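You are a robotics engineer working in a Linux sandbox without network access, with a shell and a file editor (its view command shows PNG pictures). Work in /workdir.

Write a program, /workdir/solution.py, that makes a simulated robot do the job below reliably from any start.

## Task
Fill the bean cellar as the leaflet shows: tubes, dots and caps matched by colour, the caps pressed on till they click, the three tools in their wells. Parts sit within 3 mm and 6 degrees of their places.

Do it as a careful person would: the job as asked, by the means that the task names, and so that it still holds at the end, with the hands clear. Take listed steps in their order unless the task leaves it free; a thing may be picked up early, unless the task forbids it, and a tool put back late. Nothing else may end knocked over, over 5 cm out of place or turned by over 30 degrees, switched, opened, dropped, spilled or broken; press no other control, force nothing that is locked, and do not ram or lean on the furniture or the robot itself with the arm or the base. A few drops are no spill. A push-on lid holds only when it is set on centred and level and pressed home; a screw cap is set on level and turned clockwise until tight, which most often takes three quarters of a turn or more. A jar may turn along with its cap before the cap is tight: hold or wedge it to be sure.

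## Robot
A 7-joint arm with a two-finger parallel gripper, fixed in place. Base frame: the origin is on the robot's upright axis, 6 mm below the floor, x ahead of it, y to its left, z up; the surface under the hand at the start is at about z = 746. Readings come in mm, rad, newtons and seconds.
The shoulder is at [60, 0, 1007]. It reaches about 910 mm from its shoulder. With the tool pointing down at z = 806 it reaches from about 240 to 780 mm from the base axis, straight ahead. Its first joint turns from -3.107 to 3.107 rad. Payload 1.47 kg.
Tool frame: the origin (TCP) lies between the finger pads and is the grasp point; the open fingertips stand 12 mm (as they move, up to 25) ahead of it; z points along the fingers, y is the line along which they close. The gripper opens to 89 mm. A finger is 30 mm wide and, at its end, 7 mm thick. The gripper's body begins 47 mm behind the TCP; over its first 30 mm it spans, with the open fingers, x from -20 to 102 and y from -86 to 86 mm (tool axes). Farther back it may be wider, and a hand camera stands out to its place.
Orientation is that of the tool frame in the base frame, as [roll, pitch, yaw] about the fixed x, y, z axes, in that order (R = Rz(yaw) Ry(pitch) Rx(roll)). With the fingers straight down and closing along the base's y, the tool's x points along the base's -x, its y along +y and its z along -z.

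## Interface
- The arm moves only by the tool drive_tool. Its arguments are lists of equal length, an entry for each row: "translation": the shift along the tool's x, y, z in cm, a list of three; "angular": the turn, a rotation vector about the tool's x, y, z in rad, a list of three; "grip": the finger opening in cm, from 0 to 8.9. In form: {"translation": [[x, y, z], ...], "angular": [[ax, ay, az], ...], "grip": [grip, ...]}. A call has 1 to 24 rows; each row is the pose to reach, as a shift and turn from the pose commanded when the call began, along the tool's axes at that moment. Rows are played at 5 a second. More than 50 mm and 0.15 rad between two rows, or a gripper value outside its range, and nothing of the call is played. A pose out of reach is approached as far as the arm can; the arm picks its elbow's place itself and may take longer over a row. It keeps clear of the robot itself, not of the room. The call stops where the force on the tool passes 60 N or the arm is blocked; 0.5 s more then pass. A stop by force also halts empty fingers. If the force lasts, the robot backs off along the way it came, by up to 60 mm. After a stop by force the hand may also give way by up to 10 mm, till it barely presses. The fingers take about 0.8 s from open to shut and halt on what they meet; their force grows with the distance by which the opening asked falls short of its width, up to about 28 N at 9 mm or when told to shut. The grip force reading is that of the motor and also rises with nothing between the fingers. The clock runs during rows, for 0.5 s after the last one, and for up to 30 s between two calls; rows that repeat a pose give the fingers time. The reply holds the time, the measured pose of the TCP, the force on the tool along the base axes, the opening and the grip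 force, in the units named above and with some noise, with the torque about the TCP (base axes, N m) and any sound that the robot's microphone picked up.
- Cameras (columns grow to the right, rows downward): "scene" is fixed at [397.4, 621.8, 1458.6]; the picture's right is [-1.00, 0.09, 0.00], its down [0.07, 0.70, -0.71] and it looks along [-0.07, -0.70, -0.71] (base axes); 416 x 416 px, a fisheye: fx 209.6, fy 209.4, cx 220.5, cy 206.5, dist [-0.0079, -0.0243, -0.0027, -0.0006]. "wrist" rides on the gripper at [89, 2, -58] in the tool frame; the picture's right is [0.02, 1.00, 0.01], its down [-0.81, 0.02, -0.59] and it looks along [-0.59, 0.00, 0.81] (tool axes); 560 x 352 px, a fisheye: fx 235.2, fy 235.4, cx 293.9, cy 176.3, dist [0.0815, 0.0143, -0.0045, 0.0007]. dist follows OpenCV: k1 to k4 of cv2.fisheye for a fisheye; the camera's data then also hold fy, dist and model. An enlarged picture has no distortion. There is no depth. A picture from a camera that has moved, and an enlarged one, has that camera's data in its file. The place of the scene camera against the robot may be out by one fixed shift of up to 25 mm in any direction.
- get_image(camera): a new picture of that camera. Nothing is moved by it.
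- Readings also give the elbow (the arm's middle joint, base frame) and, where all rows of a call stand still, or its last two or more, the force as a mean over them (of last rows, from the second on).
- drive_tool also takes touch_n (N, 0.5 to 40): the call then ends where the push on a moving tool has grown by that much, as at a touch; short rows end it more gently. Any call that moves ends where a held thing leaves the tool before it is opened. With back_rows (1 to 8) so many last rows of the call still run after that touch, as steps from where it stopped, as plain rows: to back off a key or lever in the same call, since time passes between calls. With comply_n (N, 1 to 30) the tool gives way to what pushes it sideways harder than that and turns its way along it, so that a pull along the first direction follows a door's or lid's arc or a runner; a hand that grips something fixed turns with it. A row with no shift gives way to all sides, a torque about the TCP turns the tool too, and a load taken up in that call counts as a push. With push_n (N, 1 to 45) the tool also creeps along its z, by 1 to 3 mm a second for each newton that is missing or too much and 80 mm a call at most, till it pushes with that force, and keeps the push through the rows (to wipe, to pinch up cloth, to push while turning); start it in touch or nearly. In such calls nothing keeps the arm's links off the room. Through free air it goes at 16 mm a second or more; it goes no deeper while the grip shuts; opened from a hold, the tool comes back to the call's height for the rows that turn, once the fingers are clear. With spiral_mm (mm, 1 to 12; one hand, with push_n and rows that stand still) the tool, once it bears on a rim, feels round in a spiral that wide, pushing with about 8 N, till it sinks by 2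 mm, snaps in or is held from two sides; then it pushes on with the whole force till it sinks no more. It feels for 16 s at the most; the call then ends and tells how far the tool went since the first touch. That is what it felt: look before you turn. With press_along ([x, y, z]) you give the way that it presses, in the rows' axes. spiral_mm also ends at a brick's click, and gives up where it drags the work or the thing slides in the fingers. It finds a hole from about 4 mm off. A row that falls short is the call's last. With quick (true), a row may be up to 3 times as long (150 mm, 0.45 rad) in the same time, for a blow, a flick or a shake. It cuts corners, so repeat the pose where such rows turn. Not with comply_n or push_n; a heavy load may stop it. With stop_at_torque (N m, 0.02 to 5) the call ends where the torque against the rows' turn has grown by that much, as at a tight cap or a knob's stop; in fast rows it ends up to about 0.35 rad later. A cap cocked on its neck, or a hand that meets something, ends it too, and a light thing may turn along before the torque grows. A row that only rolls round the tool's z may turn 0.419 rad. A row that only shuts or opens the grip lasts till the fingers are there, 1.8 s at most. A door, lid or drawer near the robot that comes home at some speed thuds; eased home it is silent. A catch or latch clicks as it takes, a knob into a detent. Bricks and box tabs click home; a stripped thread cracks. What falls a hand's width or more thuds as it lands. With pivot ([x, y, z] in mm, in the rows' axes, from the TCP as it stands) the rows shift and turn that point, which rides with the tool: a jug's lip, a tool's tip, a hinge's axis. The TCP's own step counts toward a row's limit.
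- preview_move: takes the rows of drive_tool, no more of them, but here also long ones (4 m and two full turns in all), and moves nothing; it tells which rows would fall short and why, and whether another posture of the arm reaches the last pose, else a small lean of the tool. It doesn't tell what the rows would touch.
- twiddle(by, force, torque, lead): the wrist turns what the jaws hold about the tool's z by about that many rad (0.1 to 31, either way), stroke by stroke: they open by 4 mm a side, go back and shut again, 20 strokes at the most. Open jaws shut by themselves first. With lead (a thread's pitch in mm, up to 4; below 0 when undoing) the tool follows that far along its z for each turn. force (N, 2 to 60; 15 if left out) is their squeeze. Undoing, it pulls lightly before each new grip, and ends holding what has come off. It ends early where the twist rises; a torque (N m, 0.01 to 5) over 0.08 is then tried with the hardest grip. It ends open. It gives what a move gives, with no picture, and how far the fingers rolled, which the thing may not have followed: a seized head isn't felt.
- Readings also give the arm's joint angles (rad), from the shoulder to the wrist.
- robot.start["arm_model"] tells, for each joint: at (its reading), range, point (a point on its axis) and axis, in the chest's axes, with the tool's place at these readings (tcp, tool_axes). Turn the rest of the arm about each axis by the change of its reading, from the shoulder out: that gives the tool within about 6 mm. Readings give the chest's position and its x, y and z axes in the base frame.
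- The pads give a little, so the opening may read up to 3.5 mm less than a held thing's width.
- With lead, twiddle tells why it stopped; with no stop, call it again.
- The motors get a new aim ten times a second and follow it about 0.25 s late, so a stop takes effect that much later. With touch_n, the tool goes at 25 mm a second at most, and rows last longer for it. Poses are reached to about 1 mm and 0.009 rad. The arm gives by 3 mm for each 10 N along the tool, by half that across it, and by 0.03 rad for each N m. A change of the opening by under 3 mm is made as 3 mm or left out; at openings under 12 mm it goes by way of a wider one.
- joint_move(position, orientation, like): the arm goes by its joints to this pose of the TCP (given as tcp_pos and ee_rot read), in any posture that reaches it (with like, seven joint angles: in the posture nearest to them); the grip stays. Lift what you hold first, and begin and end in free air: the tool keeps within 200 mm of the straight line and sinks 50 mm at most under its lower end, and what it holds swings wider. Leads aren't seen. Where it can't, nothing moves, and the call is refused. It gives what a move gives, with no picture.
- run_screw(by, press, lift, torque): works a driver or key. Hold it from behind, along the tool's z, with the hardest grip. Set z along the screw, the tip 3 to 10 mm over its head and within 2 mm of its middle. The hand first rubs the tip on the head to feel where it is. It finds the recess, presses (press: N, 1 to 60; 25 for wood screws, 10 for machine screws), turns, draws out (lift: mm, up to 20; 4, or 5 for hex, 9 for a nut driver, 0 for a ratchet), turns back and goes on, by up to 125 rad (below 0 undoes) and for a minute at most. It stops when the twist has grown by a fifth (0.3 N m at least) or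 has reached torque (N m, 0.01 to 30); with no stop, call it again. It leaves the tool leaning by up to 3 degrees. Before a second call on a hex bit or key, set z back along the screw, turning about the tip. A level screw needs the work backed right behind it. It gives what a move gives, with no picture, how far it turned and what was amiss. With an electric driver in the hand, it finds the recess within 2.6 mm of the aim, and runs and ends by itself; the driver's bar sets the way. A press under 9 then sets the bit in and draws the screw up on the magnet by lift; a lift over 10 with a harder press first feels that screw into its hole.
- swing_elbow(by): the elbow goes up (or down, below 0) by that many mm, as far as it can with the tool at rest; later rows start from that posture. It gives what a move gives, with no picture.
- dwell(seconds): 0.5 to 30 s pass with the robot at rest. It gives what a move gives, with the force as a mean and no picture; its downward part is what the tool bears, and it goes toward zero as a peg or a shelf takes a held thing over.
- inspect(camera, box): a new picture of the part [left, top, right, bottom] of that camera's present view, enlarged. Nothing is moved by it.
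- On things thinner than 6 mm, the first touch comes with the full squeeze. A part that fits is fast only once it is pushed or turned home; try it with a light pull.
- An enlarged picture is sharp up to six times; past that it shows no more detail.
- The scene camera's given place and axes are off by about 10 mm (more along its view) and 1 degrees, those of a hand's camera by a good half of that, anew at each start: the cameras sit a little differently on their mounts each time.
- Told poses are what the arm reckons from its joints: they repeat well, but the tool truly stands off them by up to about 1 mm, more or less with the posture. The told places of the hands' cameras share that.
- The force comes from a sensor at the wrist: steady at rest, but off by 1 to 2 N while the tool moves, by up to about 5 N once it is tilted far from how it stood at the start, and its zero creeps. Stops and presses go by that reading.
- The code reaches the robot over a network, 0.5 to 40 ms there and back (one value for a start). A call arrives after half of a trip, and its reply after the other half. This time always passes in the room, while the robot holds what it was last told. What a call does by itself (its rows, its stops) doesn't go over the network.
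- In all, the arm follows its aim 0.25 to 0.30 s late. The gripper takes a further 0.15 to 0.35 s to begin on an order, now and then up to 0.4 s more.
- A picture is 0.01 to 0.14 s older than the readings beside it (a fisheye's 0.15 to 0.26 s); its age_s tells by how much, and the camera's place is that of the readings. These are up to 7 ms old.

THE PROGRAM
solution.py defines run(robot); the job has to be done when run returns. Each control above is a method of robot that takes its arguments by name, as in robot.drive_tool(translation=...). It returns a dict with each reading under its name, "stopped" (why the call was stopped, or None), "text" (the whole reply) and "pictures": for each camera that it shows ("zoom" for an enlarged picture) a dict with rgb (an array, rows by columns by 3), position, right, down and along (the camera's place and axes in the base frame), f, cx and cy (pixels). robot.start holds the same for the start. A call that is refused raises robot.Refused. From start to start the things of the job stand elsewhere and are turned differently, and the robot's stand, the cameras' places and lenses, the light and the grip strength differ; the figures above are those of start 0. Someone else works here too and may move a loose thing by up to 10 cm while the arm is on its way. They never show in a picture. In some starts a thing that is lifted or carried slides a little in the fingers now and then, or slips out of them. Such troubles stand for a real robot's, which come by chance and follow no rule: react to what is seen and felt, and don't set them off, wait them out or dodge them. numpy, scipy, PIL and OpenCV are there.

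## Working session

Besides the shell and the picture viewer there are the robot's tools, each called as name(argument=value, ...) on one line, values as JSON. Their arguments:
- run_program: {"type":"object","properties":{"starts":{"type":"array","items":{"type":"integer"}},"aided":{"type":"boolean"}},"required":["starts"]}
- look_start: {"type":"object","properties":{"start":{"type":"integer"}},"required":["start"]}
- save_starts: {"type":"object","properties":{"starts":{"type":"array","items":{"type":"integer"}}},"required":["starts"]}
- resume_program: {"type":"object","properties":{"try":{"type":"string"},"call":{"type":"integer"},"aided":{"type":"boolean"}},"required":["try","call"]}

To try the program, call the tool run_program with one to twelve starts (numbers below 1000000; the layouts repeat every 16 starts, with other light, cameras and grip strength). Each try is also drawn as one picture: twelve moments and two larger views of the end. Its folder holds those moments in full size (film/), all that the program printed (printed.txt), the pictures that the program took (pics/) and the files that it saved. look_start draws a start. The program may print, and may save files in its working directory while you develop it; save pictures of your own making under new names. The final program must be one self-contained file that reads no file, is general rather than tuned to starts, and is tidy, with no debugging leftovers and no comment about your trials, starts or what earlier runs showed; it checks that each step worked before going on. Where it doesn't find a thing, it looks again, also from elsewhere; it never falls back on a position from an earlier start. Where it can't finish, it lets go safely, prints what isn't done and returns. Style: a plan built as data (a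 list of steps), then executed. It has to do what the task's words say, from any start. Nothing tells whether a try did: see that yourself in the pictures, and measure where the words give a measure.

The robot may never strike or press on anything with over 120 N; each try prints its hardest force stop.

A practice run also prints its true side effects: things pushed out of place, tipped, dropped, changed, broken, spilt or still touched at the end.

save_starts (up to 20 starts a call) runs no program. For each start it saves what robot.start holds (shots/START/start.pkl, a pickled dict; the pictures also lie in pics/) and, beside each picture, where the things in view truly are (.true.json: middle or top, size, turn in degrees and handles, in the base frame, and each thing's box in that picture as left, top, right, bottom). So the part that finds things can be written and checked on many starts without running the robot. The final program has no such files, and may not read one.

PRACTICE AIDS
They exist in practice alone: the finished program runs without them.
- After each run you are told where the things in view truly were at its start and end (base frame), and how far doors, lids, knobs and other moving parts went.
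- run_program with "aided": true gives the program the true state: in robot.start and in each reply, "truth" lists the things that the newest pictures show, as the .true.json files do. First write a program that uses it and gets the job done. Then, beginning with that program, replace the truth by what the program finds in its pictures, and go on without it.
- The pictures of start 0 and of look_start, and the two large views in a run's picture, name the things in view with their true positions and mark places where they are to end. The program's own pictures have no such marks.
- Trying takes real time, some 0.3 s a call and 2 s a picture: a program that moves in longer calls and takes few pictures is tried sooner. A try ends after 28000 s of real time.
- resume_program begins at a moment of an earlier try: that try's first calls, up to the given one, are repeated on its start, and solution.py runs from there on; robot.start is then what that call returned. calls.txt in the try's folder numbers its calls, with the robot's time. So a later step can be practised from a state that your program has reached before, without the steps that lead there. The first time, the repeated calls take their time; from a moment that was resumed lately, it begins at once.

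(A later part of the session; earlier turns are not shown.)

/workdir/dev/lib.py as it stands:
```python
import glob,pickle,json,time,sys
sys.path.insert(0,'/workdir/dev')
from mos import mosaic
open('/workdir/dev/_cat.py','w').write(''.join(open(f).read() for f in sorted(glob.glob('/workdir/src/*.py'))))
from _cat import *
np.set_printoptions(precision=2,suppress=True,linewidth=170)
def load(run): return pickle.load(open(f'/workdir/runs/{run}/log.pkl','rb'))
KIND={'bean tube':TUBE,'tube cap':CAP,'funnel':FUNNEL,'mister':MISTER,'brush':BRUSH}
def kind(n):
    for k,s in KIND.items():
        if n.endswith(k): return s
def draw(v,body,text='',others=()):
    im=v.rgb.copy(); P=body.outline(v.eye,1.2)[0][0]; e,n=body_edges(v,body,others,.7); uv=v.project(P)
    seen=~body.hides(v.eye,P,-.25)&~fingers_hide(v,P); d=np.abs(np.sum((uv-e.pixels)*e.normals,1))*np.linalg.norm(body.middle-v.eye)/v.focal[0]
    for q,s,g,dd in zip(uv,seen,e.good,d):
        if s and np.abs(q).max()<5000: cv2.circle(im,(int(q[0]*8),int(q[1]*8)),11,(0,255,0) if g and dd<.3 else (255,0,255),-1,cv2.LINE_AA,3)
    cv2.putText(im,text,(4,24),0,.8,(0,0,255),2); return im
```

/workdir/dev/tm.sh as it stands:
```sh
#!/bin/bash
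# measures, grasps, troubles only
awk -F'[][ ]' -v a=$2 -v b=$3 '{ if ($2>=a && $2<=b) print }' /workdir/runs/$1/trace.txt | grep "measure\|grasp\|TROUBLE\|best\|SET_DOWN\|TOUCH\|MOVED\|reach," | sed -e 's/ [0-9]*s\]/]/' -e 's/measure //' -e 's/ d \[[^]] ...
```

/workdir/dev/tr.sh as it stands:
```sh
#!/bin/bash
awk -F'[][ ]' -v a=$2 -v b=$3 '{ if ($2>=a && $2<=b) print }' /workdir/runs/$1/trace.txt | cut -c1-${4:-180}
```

run_program(starts=[125,126,128,129,130,131,134,143], aided=true)

```text
start 125: the program ran to its end; ended at 1428 s after 772 calls; force stops 0; side effects: none; picture: runs/025_start125/film.png
truly, at the start (base frame, mm): bean cellar block middle [596.0, 263.0, 769.0], turned -139.0 degrees; red bean tube middle [431.0, 426.0, 799.0], turned 105.0 degrees; orange bean tube middle [279.0, 588.0, 794.0], turned 94.0 degrees; yellow bean tube middle [382.0, 670.0, 794.0], turned 28.0 degrees; green bean tube middle [450.0, 521.0, 799.0], turned -30.0 degrees; blue bean tube middle [392.0, 480.0, 799.0], turned 120.0 degrees; purple bean tube middle [489.0, 467.0, 799.0], turned 112.0 degrees; bean funnel middle [828.0, 119.0, 785.0], turned 155.0 degrees; bean mister middle [284.0, 465.0, 792.0], turned -113.0 degrees; grinder brush middle [343.0, 382.0, 797.0], turned -129.0 degrees; red tube cap middle [713.0, 111.0, 774.0], turned 17.0 degrees; orange tube cap middle [747.0, 59.0, 774.0], turned -116.0 degrees; green tube cap middle [664.0, 87.0, 774.0], turned -29.0 degrees; blue tube cap middle [696.0, 32.0, 774.0], turned 144.0 degrees; purple tube cap middle [724.0, -34.0, 774.0], turned -3.0 degrees; bean tube board middle [376.0, 468.0, 757.0], turned -55.0 degrees
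truly, at the end (base frame, mm): bean cellar block middle [597.0, 263.0, 769.0], turned -139.0 degrees; red bean tube middle [702.0, 317.0, 806.0], turned 172.0 degrees; orange bean tube middle [667.0, 287.0, 806.0], turned 36.0 degrees; yellow bean tube middle [633.0, 257.0, 806.0], turned -9.0 degrees; green bean tube middle [599.0, 226.0, 806.0], turned -98.0 degrees; blue bean tube middle [564.0, 196.0, 806.0], turned -143.0 degrees; purple bean tube middle [529.0, 166.0, 806.0], turned 76.0 degrees; bean funnel middle [642.0, 343.0, 792.0], turned 73.0 degrees; bean mister middle [576.0, 285.0, 799.0], turned 134.0 degrees; grinder brush middle [512.0, 229.0, 804.0], turned -66.0 degrees; red tube cap middle [702.0, 317.0, 847.0], turned 8.0 degrees; orange tube cap middle [667.0, 287.0, 847.0], turned -95.0 degrees; yellow tube cap middle [633.0, 257.0, 847.0], turned 168.0 degrees; green tube cap middle [599.0, 226.0, 847.0], turned 0.0 degrees; blue tube cap middle [564.0, 196.0, 847.0], turned 151.0 degrees; purple tube cap middle [529.0, 166.0, 847.0], turned 11.0 degrees
661 funnel: it has shifted
The bean cellar is filled.
missed taps 2 snaps [19, 32, 30, 26, 35, 23] real 2391 cpu 323 1:jm ; 34:jm ; 47:DROP red tube ; 193:DROP blue tube ; 292:DROP red cap ; 492:DROP blue cap ; 616:DROP funnel ; 652:jm ; 672:jm

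start 126: the program ran to its end; ended at 1782 s after 926 calls; force stops 0; side effects: none; picture: runs/025_start126/film.png
truly, at the start (base frame, mm): bean cellar block middle [457.0, 268.0, 770.0], turned -33.0 degrees; red bean tube middle [337.0, 585.0, 799.0], turned -135.0 degrees; orange bean tube middle [325.0, 438.0, 799.0], turned 97.0 degrees; yellow bean tube middle [299.0, 497.0, 799.0], turned -159.0 degrees; green bean tube middle [495.0, 477.0, 794.0], turned 39.0 degrees; blue bean tube middle [272.0, 557.0, 799.0], turned -93.0 degrees; purple bean tube middle [363.0, 526.0, 799.0], turned -75.0 degrees; bean funnel middle [714.0, 39.0, 785.0], turned -106.0 degrees; bean mister middle [247.0, 617.0, 787.0], turned 78.0 degrees; grinder brush middle [232.0, 413.0, 797.0], turned 81.0 degrees; red tube cap middle [563.0, -94.0, 775.0], turned -29.0 degrees; orange tube cap middle [519.0, 29.0, 775.0], turned 108.0 degrees; yellow tube cap middle [605.0, 56.0, 775.0], turned 171.0 degrees; green tube cap middle [561.0, -26.0, 775.0], turned -131.0 degrees; blue tube cap middle [647.0, -60.0, 775.0], turned 79.0 degrees; purple tube cap middle [611.0, -9.0, 775.0], turned 62.0 degrees
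truly, at the end (base frame, mm): bean cellar block middle [457.0, 268.0, 770.0], turned -33.0 degrees; red bean tube middle [378.0, 353.0, 806.0], turned -158.0 degrees; orange bean tube middle [416.0, 328.0, 806.0], turned 19.0 degrees; yellow bean tube middle [453.0, 304.0, 806.0], turned -169.0 degrees; green bean tube middle [492.0, 279.0, 806.0], turned -160.0 degrees; blue bean tube middle [529.0, 255.0, 806.0], turned -133.0 degrees; purple bean tube middle [567.0, 230.0, 806.0], turned -159.0 degrees; bean funnel middle [369.0, 290.0, 792.0], turned -93.0 degrees; bean mister middle [441.0, 243.0, 799.0], turned 63.0 degrees; grinder brush middle [513.0, 196.0, 804.0], turned -19.0 degrees; red tube cap middle [378.0, 353.0, 847.0], turned 113.0 degrees; orange tube cap middle [416.0, 328.0, 847.0], turned 56.0 degrees; yellow tube cap middle [453.0, 304.0, 847.0], turned 74.0 degrees; green tube cap middle [492.0, 279.0, 847.0], turned -177.0 degrees; blue tube cap middle [529.0, 255.0, 847.0], turned 51.0 degrees; purple tube cap middle [567.0, 230.0, 847.0], turned 45.0 degrees
145 yellow tube: held like this, there is no room for the hand a
272 green tube: held like this, there is no room for the hand at
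732 brush: something was in the way
753 brush: something was in the way
774 brush: something was in the way
796 brush: something was in the way
818 brush: something was in the way
839 brush: something was in the way
860 brush: something was in the way
The bean cellar is filled.
missed taps 6 snaps [23, 16, 16, 16, 16, 15] real 2836 cpu 348 2:jm ; 93:DROP yellow tube ; 160:jm ; 211:jm ; 221:DROP green tube ; 324:jm ; 365:FLIP ; 375:out of reach, approached as far as the arm can: ro ; 376:out of reach, approached as far as the arm can: ro ; 378:REFUSED joint_move ; 378:REFUSED joint_move ; 591:DROP funnel ; 689:DROP brush ; 889:slid 4 ; 904:jm

start 128: the program ran to its end; ended at 2348 s after 1162 calls; force stops 0; side effects: none; picture: runs/025_start128/film.png
truly, at the start (base frame, mm): bean cellar block middle [514.0, 309.0, 767.0], turned -31.0 degrees; red bean tube middle [603.0, 15.0, 796.0], turned 86.0 degrees; orange bean tube middle [170.0, 546.0, 791.0], turned -89.0 degrees; yellow bean tube middle [647.0, -34.0, 796.0], turned 27.0 degrees; green bean tube middle [612.0, 111.0, 796.0], turned 158.0 degrees; blue bean tube middle [559.0, 64.0, 796.0], turned 28.0 degrees; purple bean tube middle [656.0, 62.0, 796.0], turned 142.0 degrees; bean funnel middle [243.0, 399.0, 782.0], turned -109.0 degrees; bean mister middle [761.0, 89.0, 789.0], turned 71.0 degrees; grinder brush middle [693.0, 164.0, 794.0], turned -163.0 degrees; red tube cap middle [356.0, 528.0, 772.0], turned -48.0 degrees; orange tube cap middle [249.0, 501.0, 772.0], turned 112.0 degrees; yellow tube cap middle [299.0, 583.0, 772.0], turned -157.0 degrees; green tube cap middle [368.0, 441.0, 772.0], turned 124.0 degrees; blue tube cap middle [401.0, 501.0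, 772.0], turned -26.0 degrees; purple tube cap middle [325.0, 484.0, 772.0], turned 91.0 degrees
truly, at the end (base frame, mm): bean cellar block middle [514.0, 309.0, 767.0], turned -31.0 degrees; red bean tube middle [431.0, 392.0, 803.0], turned 129.0 degrees; orange bean tube middle [470.0, 369.0, 803.0], turned 177.0 degrees; yellow bean tube middle [510.0, 345.0, 803.0], turned 14.0 degrees; green bean tube middle [548.0, 322.0, 803.0], turned 139.0 degrees; blue bean tube middle [587.0, 298.0, 803.0], turned -27.0 degrees; purple bean tube middle [627.0, 275.0, 803.0], turned 111.0 degrees; bean funnel middle [425.0, 328.0, 789.0], turned 119.0 degrees; bean mister middle [499.0, 283.0, 796.0], turned 94.0 degrees; grinder brush middle [573.0, 239.0, 801.0], turned 159.0 degrees; red tube cap middle [431.0, 392.0, 844.0], turned 76.0 degrees; orange tube cap middle [248.0, 502.0, 772.0], turned 110.0 degrees; yellow tube cap middle [510.0, 345.0, 844.0], turned 91.0 degrees; green tube cap middle [548.0, 322.0, 844.0], turned -19.0 degrees; blue tube cap middle [587.0, 298.0, 844.0], turned -95.0 degrees; purple tube cap middle [627.0, 275.0, 844.0], turned 10.0 degrees
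373 orange cap: something was in the way
502 orange cap: something was in the way
523 orange cap: something was in the way
544 orange cap: something was in the way
567 orange cap: something was in the way
588 orange cap: something was in the way
612 orange cap: something was in the way
631 orange cap: something was in the way
GIVEUP 631 orange cap [248.0, 502.0, 772.0] 0
1009 brush: held like this, there is no room for the hand at its 
1078 brush: the fingers did not close on it
The bean cellar is filled.
missed taps 2 snaps [35, 23, 35, 33, 32] real 3509 cpu 536 2:jm ; 143:DROP blue tube ; 189:slid 3 ; 204:jm ; 214:DROP purple tube ; 331:DROP orange cap ; 377:jm ; 388:DROP yellow cap ; 494:jm ; 547:jm ; 603:jm ; 643:DROP green cap ; 772:stopped in row 4: the held thing left the tool ; 859:DROP funnel ; 922:jm ; 956:DROP brush ; 1034:heard: thud ; 1034:stopped in row 5: the held thing left the tool ; 1096:jm ; 1143:jm

start 129: the program ran to its end; ended at 1650 s after 847 calls; force stops 0; side effects: none; picture: runs/025_start129/film.png
truly, at the start (base frame, mm): bean cellar block middle [482.0, 363.0, 761.0], turned 48.0 degrees; red bean tube middle [662.0, 164.0, 790.0], turned -11.0 degrees; orange bean tube middle [216.0, 691.0, 785.0], turned 48.0 degrees; yellow bean tube middle [612.0, 205.0, 790.0], turned -35.0 degrees; green bean tube middle [617.0, 110.0, 790.0], turned -131.0 degrees; blue bean tube middle [567.0, 152.0, 790.0], turned 113.0 degrees; purple bean tube middle [667.0, 68.0, 790.0], turned 166.0 degrees; bean funnel middle [221.0, 497.0, 776.0], turned 140.0 degrees; bean mister middle [761.0, 204.0, 783.0], turned 9.0 degrees; grinder brush middle [685.0, 269.0, 788.0], turned 90.0 degrees; red tube cap middle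 [308.0, 561.0, 766.0], turned -7.0 degrees; orange tube cap middle [295.0, 640.0, 766.0], turned 6.0 degrees; yellow tube cap middle [251.0, 591.0, 766.0], turned 77.0 degrees; green tube cap middle [325.0, 511.0, 766.0], turned 142.0 degrees; blue tube cap middle [373.0, 540.0, 766.0], turned 84.0 degrees; purple tube cap middle [347.0, 611.0, 766.0], turned -147.0 degrees
truly, at the end (base frame, mm): bean cellar block middle [482.0, 363.0, 761.0], turned 48.0 degrees; red bean tube middle [386.0, 298.0, 797.0], turned 31.0 degrees; orange bean tube middle [174.0, 691.0, 756.0], turned 76.0 degrees; yellow bean tube middle [447.0, 365.0, 797.0], turned -8.0 degrees; green bean tube middle [477.0, 399.0, 797.0], turned -94.0 degrees; blue bean tube middle [506.0, 432.0, 797.0], turned 145.0 degrees; purple bean tube middle [536.0, 466.0, 797.0], turned -153.0 degrees; bean funnel middle [449.0, 280.0, 783.0], turned 26.0 degrees; bean mister middle [504.0, 344.0, 790.0], turned 130.0 degrees; grinder brush middle [560.0, 407.0, 795.0], turned 17.0 degrees; red tube cap middle [386.0, 298.0, 837.0], turned -59.0 degrees; orange tube cap middle [295.0, 640.0, 766.0], turned 6.0 degrees; yellow tube cap middle [447.0, 365.0, 837.0], turned 34.0 degrees; green tube cap middle [477.0, 399.0, 837.0], turned 147.0 degrees; blue tube cap middle [506.0, 432.0, 837.0], turned 15.0 degrees; purple tube cap middle [536.0, 466.0, 837.0], turned -151.0 degrees
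114 orange tube: there is no good way to take it
157 orange tube: there is no good way to take it
173 orange tube: there is no good way to take it
189 orange tube: there is no good way to take it
206 orange tube: there is no good way to take it
222 orange tube: there is no good way to take it
239 orange tube: there is no good way to take it
255 orange tube: there is no good way to take it
GIVEUP 255 orange tube [174.0, 691.0, 756.0] 90
360 yellow cap: it is no longer where it was
787 brush: held like this, there is no room for the hand at its 
The bean cellar is filled.
missed taps 1 snaps [0, 16, 14, 13, 12] real 2616 cpu 368 1:jm ; 32:jm ; 72:DROP orange tube ; 101:jm ; 106:FLIP ; 112:jm ; 151:jm ; 167:jm ; 183:jm ; 194:FLIP ; 200:jm ; 216:jm ; 227:FLIP ; 233:jm ; 249:jm ; 429:DROP green cap ; 518:DROP blue cap ; 600:DROP purple cap ; 636:jm ; 735:DROP brush ; 829:jm

start 130: the program ran to its end; ended at 2107 s after 1088 calls; force stops 0; side effects: cellar cap orange was dropped, not set down; picture: runs/025_start130/film.png
truly, at the start (base frame, mm): bean cellar block middle [396.0, 279.0, 753.0], turned 55.0 degrees; red bean tube middle [344.0, 499.0, 781.0], turned -87.0 degrees; orange bean tube middle [205.0, 532.0, 781.0], turned -157.0 degrees; yellow bean tube middle [252.0, 490.0, 781.0], turned -28.0 degrees; green bean tube middle [297.0, 541.0, 781.0], turned -177.0 degrees; blue bean tube middle [299.0, 449.0, 781.0], turned -133.0 degrees; purple bean tube middle [250.0, 583.0, 781.0], turned -40.0 degrees; bean funnel middle [720.0, 125.0, 767.0], turned 74.0 degrees; bean mister middle [161.0, 581.0, 769.0], turned -146.0 degrees; grinder brush middle [227.0, 390.0, 779.0], turned 43.0 degrees; red tube cap middle [613.0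, -14.0, 757.0], turned 77.0 degrees; orange tube cap middle [650.0, 51.0, 757.0], turned -61.0 degrees; yellow tube cap middle [623.0, 91.0, 757.0], turned -24.0 degrees; green tube cap middle [652.0, -42.0, 757.0], turned 80.0 degrees; blue tube cap middle [585.0, 40.0, 757.0], turned -24.0 degrees; purple tube cap middle [690.0, 14.0, 757.0], turned 32.0 degrees
truly, at the end (base frame, mm): bean cellar block middle [396.0, 279.0, 753.0], turned 55.0 degrees; red bean tube middle [313.0, 205.0, 787.0], turned -110.0 degrees; orange bean tube middle [337.0, 241.0, 787.0], turned 153.0 degrees; yellow bean tube middle [362.0, 276.0, 787.0], turned -108.0 degrees; green bean tube middle [387.0, 312.0, 787.0], turned 165.0 degrees; blue bean tube middle [410.0, 348.0, 787.0], turned -154.0 degrees; purple bean tube middle [436.0, 383.0, 787.0], turned -72.0 degrees; bean funnel middle [374.0, 195.0, 774.0], turned -50.0 degrees; bean mister middle [420.0, 262.0, 781.0], turned 41.0 degrees; grinder brush middle [467.0, 330.0, 785.0], turned -59.0 degrees; red tube cap middle [313.0, 205.0, 827.0], turned 97.0 degrees; orange tube cap middle [368.0, 235.0, 781.0], turned 28.0 degrees; yellow tube cap middle [362.0, 276.0, 827.0], turned -20.0 degrees; green tube cap middle [387.0, 312.0, 827.0], turned 151.0 degrees; blue tube cap middle [410.0, 348.0, 827.0], turned 41.0 degrees; purple tube cap middle [436.0, 383.0, 827.0], turned 28.0 degrees
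411 orange cap: something was in the way
419 yellow cap: it is no longer where it was
497 orange cap: something was in the way
516 orange cap: something was in the way
537 orange cap: something was in the way
556 orange cap: something was in the way
575 orange cap: something was in the way
594 orange cap: something was in the way
613 orange cap: something was in the way
GIVEUP 613 orange cap [369.0, 235.0, 781.0] 0
839 funnel: something was in the way
867 funnel: held like this, there is no room for the hand at its
983 mister: it has shifted
The bean cellar is filled.
missed taps 8 snaps [44, 31, 32, 30, 39] real 3332 cpu 474 2:jm ; 94:DROP yellow tube ; 174:jm ; 284:DROP red cap ; 372:DROP orange cap ; 414:jm ; 519:jm ; 616:jm ; 702:DROP purple cap ; 799:DROP funnel ; 940:DROP mister ; 1041:the tool went since the first touch: [2.3, -0.9, - ; 1041:stopped in row 3: it sank and bears again, or is h

start 131: the program ran to its end; ended at 1922 s after 982 calls; force stops 0; side effects: none; picture: runs/025_start131/film.png
truly, at the start (base frame, mm): bean cellar block middle [473.0, -124.0, 765.0], turned -15.0 degrees; red bean tube middle [554.0, 202.0, 796.0], turned -70.0 degrees; orange bean tube middle [458.0, 285.0, 790.0], turned -145.0 degrees; yellow bean tube middle [474.0, 141.0, 796.0], turned 42.0 degrees; green bean tube middle [616.0, 91.0, 790.0], turned -37.0 degrees; blue bean tube middle [547.0, 134.0, 796.0], turned 19.0 degrees; purple bean tube middle [467.0, 72.0, 796.0], turned 0.0 degrees; bean funnel middle [577.0, -424.0, 781.0], turned -107.0 degrees; bean mister middle [530.0, 286.0, 783.0], turned -85.0 degrees; grinder brush middle [369.0, 97.0, 793.0], turned -128.0 degrees; red tube cap middle [488.0, -326.0, 770.0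], turned 167.0 degrees; orange tube cap middle [448.0, -467.0, 770.0], turned 22.0 degrees; yellow tube cap middle [371.0, -488.0, 770.0], turned -41.0 degrees; green tube cap middle [380.0, -418.0, 770.0], turned 67.0 degrees; blue tube cap middle [423.0, -321.0, 770.0], turned -71.0 degrees; purple tube cap middle [477.0, -403.0, 770.0], turned 74.0 degrees
truly, at the end (base frame, mm): bean cellar block middle [473.0, -124.0, 765.0], turned -15.0 degrees; red bean tube middle [366.0, -65.0, 803.0], turned -81.0 degrees; orange bean tube middle [412.0, -77.0, 803.0], turned 163.0 degrees; yellow bean tube middle [458.0, -89.0, 803.0], turned -10.0 degrees; green bean tube middle [504.0, -102.0, 803.0], turned -105.0 degrees; blue bean tube middle [550.0, -114.0, 803.0], turned -12.0 degrees; purple bean tube middle [595.0, -126.0, 803.0], turned -72.0 degrees; bean funnel middle [378.0, -131.0, 788.0], turned -173.0 degrees; bean mister middle [465.0, -155.0, 796.0], turned 155.0 degrees; grinder brush middle [551.0, -178.0, 801.0], turned 125.0 degrees; red tube cap middle [366.0, -65.0, 846.0], turned -141.0 degrees; orange tube cap middle [412.0, -77.0, 846.0], turned -35.0 degrees; yellow tube cap middle [458.0, -89.0, 846.0], turned 32.0 degrees; green tube cap middle [504.0, -102.0, 846.0], turned 91.0 degrees; blue tube cap middle [550.0, -114.0, 846.0], turned -15.0 degrees; purple tube cap middle [595.0, -126.0, 846.0], turned 100.0 degrees
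397 orange cap: it is no longer where it was
471 orange cap: the fingers did not close on it
513 orange cap: something was in the way
536 orange cap: something was in the way
557 orange cap: something was in the way
580 orange cap: something was in the way
611 orange cap: held like this, there is no room for the hand at
The bean cellar is filled.
missed taps 16 snaps [26, 25, 18, 30, 28, 19] real 3123 cpu 478 2:jm ; 29:jm ; 36:jm ; 48:DROP red tube ; 103:jm ; 243:DROP purple tube ; 304:jm ; 355:DROP orange cap ; 401:jm ; 470:stopped in row 2: the held thing left the tool ; 516:jm ; 560:jm ; 606:FLIP ; 615:jm ; 688:DROP green cap ; 759:jm ; 852:the tool went since the first touch: [-0.2, -0.5,  ; 852:stopped in row 3: it sank and bears again, or is h

start 134: the program ran to its end; ended at 2268 s after 1134 calls; force stops 0; side effects: cellar tube yellow broken; picture: runs/025_start134/film.png
truly, at the start (base frame, mm): bean cellar block middle [480.0, 198.0, 757.0], turned -4.0 degrees; red bean tube middle [851.0, 117.0, 786.0], turned 17.0 degrees; orange bean tube middle [199.0, 503.0, 781.0], turned 123.0 degrees; yellow bean tube middle [254.0, 568.0, 781.0], turned -135.0 degrees; green bean tube middle [809.0, 62.0, 786.0], turned -145.0 degrees; blue bean tube middle [757.0, 100.0, 786.0], turned -90.0 degrees; purple bean tube middle [799.0, 156.0, 786.0], turned 98.0 degrees; bean funnel middle [341.0, 467.0, 772.0], turned 49.0 degrees; bean mister middle [706.0, 139.0, 779.0], turned 159.0 degrees; grinder brush middle [740.0, -5.0, 784.0], turned -71.0 degrees; red tube cap middle [347.0, 339.0, 762.0], turned 137.0 degrees; orange tube cap middle [316.0, 282.0, 762.0], turned -60.0 degrees; yellow tube cap middle [221.0, 409.0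, 762.0], turned -46.0 degrees; green tube cap middle [246.0, 315.0, 762.0], turned 38.0 degrees; blue tube cap middle [299.0, 383.0, 762.0], turned 180.0 degrees; purple tube cap middle [178.0, 349.0, 762.0], turned -108.0 degrees
truly, at the end (base frame, mm): bean cellar block middle [479.0, 198.0, 757.0], turned -4.0 degrees; red bean tube middle [369.0, 233.0, 793.0], turned -157.0 degrees; orange bean tube middle [414.0, 230.0, 793.0], turned 75.0 degrees; yellow bean tube middle [-13378.0, -19.0, -60002.0], turned 45.0 degrees; green bean tube middle [503.0, 225.0, 793.0], turned -115.0 degrees; blue bean tube middle [549.0, 221.0, 793.0], turned -102.0 degrees; purple bean tube middle [594.0, 218.0, 793.0], turned 80.0 degrees; bean funnel middle [393.0, 174.0, 779.0], turned 38.0 degrees; bean mister middle [477.0, 168.0, 786.0], turned 161.0 degrees; grinder brush middle [561.0, 163.0, 791.0], turned -42.0 degrees; red tube cap middle [371.0, 232.0, 840.0], turned 111.0 degrees; orange tube cap middle [414.0, 230.0, 833.0], turned -142.0 degrees; yellow tube cap middle [221.0, 409.0, 762.0], turned -46.0 degrees; green tube cap middle [503.0, 225.0, 833.0], turned 5.0 degrees; blue tube cap middle [549.0, 221.0, 833.0], turned 24.0 degrees; purple tube cap middle [594.0, 218.0, 833.0], turned -168.0 degrees
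101 red tube: held like this, there is no room for the hand at i
GIVEUP 139 yellow tube [-13378.0, -19.0, -60002.0] 88
380 GONE red cap [372.0, 232.0, 840.0]
380 red cap: it was not found
805 brush: it has shifted
968 red tube: it is no longer where it was
1117 GONE red tube [369.0, 233.0, 793.0]
1117 red tube: it was not found
The bean cellar is filled.
missed taps 10 snaps [24, 14, 14, 12] real 3685 cpu 822 2:jm ; 47:DROP red tube ; 79:jm ; 105:jm ; 139:DROP yellow tube ; 139:heard: crash ; 150:jm ; 168:REFUSED joint_move ; 168:jm ; 267:DROP red cap ; 377:jm ; 470:DROP blue cap ; 496:FLIP ; 502:jm ; 594:DROP funnel ; 714:DROP mister ; 792:the tool went since the first touch: [0.1, 0.7, 0. ; 792:stopped in row 3: it sank and bears again, or is h ; 799:jm ; 811:FLIP ; 817:jm ; 883:jm ; 928:jm ; 1097:jm ; 1111:jm

start 143: the program ran to its end; ended at 1950 s after 995 calls; force stops 0; side effects: cellar brush is still touched; picture: runs/025_start143/film.png
truly, at the start (base frame, mm): bean cellar block middle [494.0, 203.0, 758.0], turned -53.0 degrees; red bean tube middle [278.0, 487.0, 788.0], turned 25.0 degrees; orange bean tube middle [328.0, 339.0, 788.0], turned -84.0 degrees; yellow bean tube middle [227.0, 433.0, 788.0], turned 59.0 degrees; green bean tube middle [485.0, 373.0, 783.0], turned -102.0 degrees; blue bean tube middle [278.0, 386.0, 788.0], turned -56.0 degrees; purple bean tube middle [328.0, 441.0, 788.0], turned 6.0 degrees; bean funnel middle [762.0, 57.0, 773.0], turned 141.0 degrees; bean mister middle [182.0, 466.0, 776.0], turned -26.0 degrees; grinder brush middle [248.0, 276.0, 786.0], turned 61.0 degrees; red tube cap middle [652.0, -15.0, 763.0], turned -107.0 degrees; orange tube cap middle [614.0, -50.0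, 763.0], turned 29.0 degrees; yellow tube cap middle [578.0, 14.0, 763.0], turned 18.0 degrees; green tube cap middle [740.0, -45.0, 763.0], turned 175.0 degrees; blue tube cap middle [666.0, -131.0, 763.0], turned 43.0 degrees; purple tube cap middle [648.0, 38.0, 763.0], turned 60.0 degrees
truly, at the end (base frame, mm): bean cellar block middle [494.0, 203.0, 758.0], turned -53.0 degrees; red bean tube middle [447.0, 317.0, 796.0], turned 130.0 degrees; orange bean tube middle [474.0, 278.0, 796.0], turned 11.0 degrees; yellow bean tube middle [503.0, 240.0, 796.0], turned -73.0 degrees; green bean tube middle [532.0, 202.0, 796.0], turned 131.0 degrees; purple bean tube middle [589.0, 125.0, 796.0], turned -41.0 degrees; bean funnel middle [415.0, 257.0, 781.0], turned 0.0 degrees; bean mister middle [469.0, 185.0, 788.0], turned -32.0 degrees; red tube cap middle [447.0, 317.0, 839.0], turned 92.0 degrees; orange tube cap middle [474.0, 278.0, 839.0], turned 14.0 degrees; yellow tube cap middle [503.0, 240.0, 839.0], turned 165.0 degrees; green tube cap middle [532.0, 202.0, 839.0], turned 140.0 degrees; blue tube cap middle [666.0, -131.0, 763.0], turned 43.0 degrees; purple tube cap middle [589.0, 125.0, 839.0], turned 105.0 degrees; bean cellar leaflet middle [629.0, 471.0, 869.0], turned -51.0 degrees; tube cap board middle [701.0, 6.0, 745.0], turned -50.0 degrees
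GIVEUP 296 blue tube [210.0, 94.0, 473.0] 128
579 yellow cap: it is no longer where it was
911 mister: held like this, there is no room for the hand at its
GIVEUP 977 brush [152.0, 114.0, 67.0] 106
The bean cellar is filled.
missed taps 6 snaps [37, 37, 38, 34, 42] real 3568 cpu 466 2:jm ; 29:jm ; 36:jm ; 49:DROP red tube ; 111:jm ; 122:DROP orange tube ; 195:slid 5 ; 218:DROP green tube ; 296:DROP blue tube ; 297:heard: thud, thud ; 300:jm ; 311:DROP purple tube ; 348:jm ; 362:slid 5 ; 386:DROP red cap ; 538:DROP yellow cap ; 582:jm ; 699:DROP purple cap ; 786:DROP funnel ; 858:DROP mister ; 881:jm ; 977:DROP brush ; 977:heard: thud
```

```bash
cd /workdir; dev/tm.sh 025_start128 331 373 170 | grep -v "confirm cap 0.[0-4]"; echo; dev/tm.sh 025_start130 372 411 170 | grep -v "confirm cap 0.[0-4]"; echo; dev/tm.sh 025_start131 355 513 170 | grep -v "confirm cap" | grep -v "gauge\|TOUCH\|tube"
```

```text
[331] TROUBLE go it slipped out of the fingers
[353] best [('0.15', [649, -31, 774], 84), ('0.10', [637, -41, 801], 39)] next 0.00
[364] confirm cap 0.60 mid [646.1 -34.2 751. ] /0 T[248 502 772]/0
[364] confirm cap 0.60 mid [646.9 -35.4 751.1] /0 T[248 502 772]/0
[364] confirm cap 0.60 mid [647. -32.9 749.8] /0 T[248 502 772]/0
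[364] confirm cap 0.51 mid [648.1 -31.6 748.4] /180 T[248 502 772]/0
[367] grasp [180. -0. -3.] az -3 open 50 room 60.3
[370] reach_for cap 0.60 mid [645.9 -34.5 751.9] /0 T[248 502 772]/0
[372] reach_for cap 0.60 mid [645.8 -34.4 753.5] /0 T[248 502 772]/0
[373] d 7 t5 [646.8 -34.5 785.3] F [0 0 2] w 50.4 J [-0.9 -2.2 -0.9 1. 0.5] row 4: TOUCH T[248 502 772]/0
[373] TROUBLE reach_for something was in the way
[373] grasp [-180. 0. 68.] az 68 open 50 room 52.5

[372] TROUBLE go it slipped out of the fingers
[393] best [('0.54', [370, 232, 777], 171), ('0.44', [368, 234, 773], 22), ('0.31', [368, 226, 754], 161)] next 0.00
[404] confirm cap 0.58 mid [368.4 233.9 778.9] /169 T[369 235 781]/0
[404] confirm cap 0.65 mid [368.9 234.1 777.3] /179 T[369 235 781]/0
[404] confirm cap 0.59 mid [367.9 233.8 778.2] /178 T[369 235 781]/0
[404] confirm cap 0.96 mid [368.9 234.9 780.6] /0 T[369 235 781]/0
[404] confirm cap 0.98 mid [368.2 234.6 780.1] /0 T[369 235 781]/0
[404] confirm cap 0.94 mid [368.1 234.9 780.7] /0 T[369 235 781]/0
[404] confirm cap 0.59 mid [369. 235. 776.] /180 T[369 235 781]/0
[404] confirm cap 0.62 mid [368.6 234.4 776.4] /180 T[369 235 781]/0
[404] confirm cap 0.60 mid [368. 234.5 776.8] /180 T[369 235 781]/0
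[404] confirm cap 0.97 mid [368.8 234.9 780.5] /0 T[369 235 781]/0
[404] confirm cap 0.98 mid [368.2 234.6 780.1] /0 T[369 235 781]/0
[404] confirm cap 0.94 mid [368.1 234.9 780.7] /0 T[369 235 781]/0
[407] grasp [180. -29. 149.] az 37 open 43 room -1.5
[410] reach_for cap 0.81 mid [368.4 234.9 782.5] /0 T[369 235 781]/0
[411] d 13 t5 [374. 230.8 844.9] F [ 0 -1 0] w 42.3 J [-0.6 -1.7 -0.2 1. -1.9] row 10: TOUCH T[369 235 781]/0
[411] TROUBLE reach_for something was in the way
[411] grasp [180. 0. 9.] az 9 open 49 room 14.2

[355] TROUBLE go it slipped out of the fingers
[376] best [('0.66', [478, -295, 755], 173), ('0.66', [477, -293, 761], 31), ('0.25', [467, -296, 778], 96)] next 0.22
[390] grasp [174. 6. -10.] az -36 open 52 room 13.2
[393] reach_for cap 0.57 mid [ 476.9 -294.6 763.2] /13 T[ 477 -293 763]/40
[395] reach_for cap 0.46 mid [ 476. -295.7 762.3] /20 T[ 477 -293 763]/40
[397] reach_for cap 0.38 mid [ 475.5 -295.3 762.9] /23 T[ 477 -293 763]/40
[397] TROUBLE reach_for it is no longer where it was
[397] grasp [180. -0. -58.] az -58 open 52 room 21.0
[404] reach_for cap 0.96 mid [ 370.3 -488.7 769.5] /0 T[ 371 -488 770]/0
[406] reach_for cap 0.99 mid [ 370.4 -488.6 769. ] /0 T[ 371 -488 770]/0
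[408] reach_for cap 0.95 mid [ 370.3 -488.5 769.1] /0 T[ 371 -488 770]/0
[430] verify cap 0.93 mid [457.3 -90.2 846.2] /0 T[458 -90 847]/0
[447] best [('0.70', [477, -294, 755], 172), ('0.68', [477, -293, 762], 23), ('0.42', [675, -233, 764], 52)] next 0.42
[462] grasp [172. -35. 13.] az -35 open 52 room 10.8
[465] reach_for cap 0.59 mid [ 476.3 -294.4 764.9] /166 T[ 477 -293 763]/40
[467] reach_for cap 0.63 mid [ 477.3 -294.2 763.4] /170 T[ 477 -293 763]/40
[469] reach_for cap 0.52 mid [ 476.9 -294.3 761.4] /164 T[ 477 -293 763]/40
[471] TROUBLE take the fingers did not close on it
[493] best [('0.52', [491, -297, 762], 96), ('0.52', [492, -296, 763], 90), ('0.47', [494, -294, 750], 12)] next 0.24
[507] grasp [180. 0. 90.] az -35 open 52 room 8.9
[510] reach_for cap 0.88 mid [ 490.8 -296.1 761.2] /90 T[ 491 -295 762]/90
[512] reach_for cap 0.93 mid [ 490.6 -296.1 761.5] /90 T[ 491 -295 762]/90
[513] TROUBLE reach_for something was in the way
```

```bash
cd /workdir; dev/tr.sh 025_start128 327 333 150; dev/tm.sh 025_start134 267 380 170 | grep -v "confirm cap 0.[0-2]" | head -20;  dev/tm.sh 025_start129 100 114 170 | tail -3; python3 dev/showfit.py 025_start128:370,372r 025_start130:410 025_start131:393,395r,465,512
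```

```text
[327 617s] measure reach_for cap 0.96 d [0.3 0.4 0.3] ax [ 0. -0.] mid [249.5 501.4 771.8] /0 T[249 501 772]/0
[328 619s]    d 2 [248.6 500.7 789.6] F [0 0 1] w 36.0 J [ 0.5 -0.3  0.2  0.7 -0.1] T[249 501 772]/0
[329 621s]    d 3 [248.8 500.5 808.9] F [0 0 1] w 36.0 J [ 0.4 -0.3  0.2  0.8 -0.1] T[249 501 791]/0
[331 624s]    d 4 [249.2 500.5 901.6] F [0 0 1] w 24.0 J [ 0.3 -0.4  0.1  1.  -0.1] T[248 502 772]/0
[331 624s] TROUBLE go it slipped out of the fingers
[331 624s] PERFORM orange cap
[331 624s] SEEK orange cap
[332 625s]    d 3 [249.6 500.5 976.3] F [0 0 1] w 24.0 J [ 0.2 -0.4  0.1  1.2 -0.1] T[248 502 772]/0
[333 630s]    d 24 [ 426.4  -94.7 1059.9] F [0 0 1] w 88.3 J [-0.9 -0.6 -0.7  0.9  0.6] T[248 502 772]/0
[267] TROUBLE go it slipped out of the fingers
[289] best [] next 0.00
[297] best [('0.21', [380, 263, 754], 96), ('0.20', [398, 244, 796], 91), ('0.20', [377, 261, 774], 96)] next 0.17
[333] confirm cap 0.48 mid [374.4 255. 779.2] /90 T[372 232 840]/15
[355] best [('0.25', [912, 259, 796], 54), ('0.25', [917, 217, 787], 52), ('0.23', [733, 335, 768], 55)] next 0.20
[380] confirm cap 0.32 mid [729.9 335.3 773.2] /67 T[372 232 840]/15
[380] TROUBLE seek it was not found
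[380] grasp [-180. 0. 108.] az 48 open 50 room 11.6
[108] confirm tube 0.46 mid [159.2 693.7 755.1] /91 T[174 691 756]/90
[114] TROUBLE choose_grasp there is no good way to take it
[114] grasp [180. 0. 20.] az 20 open 44 room 28.7
```

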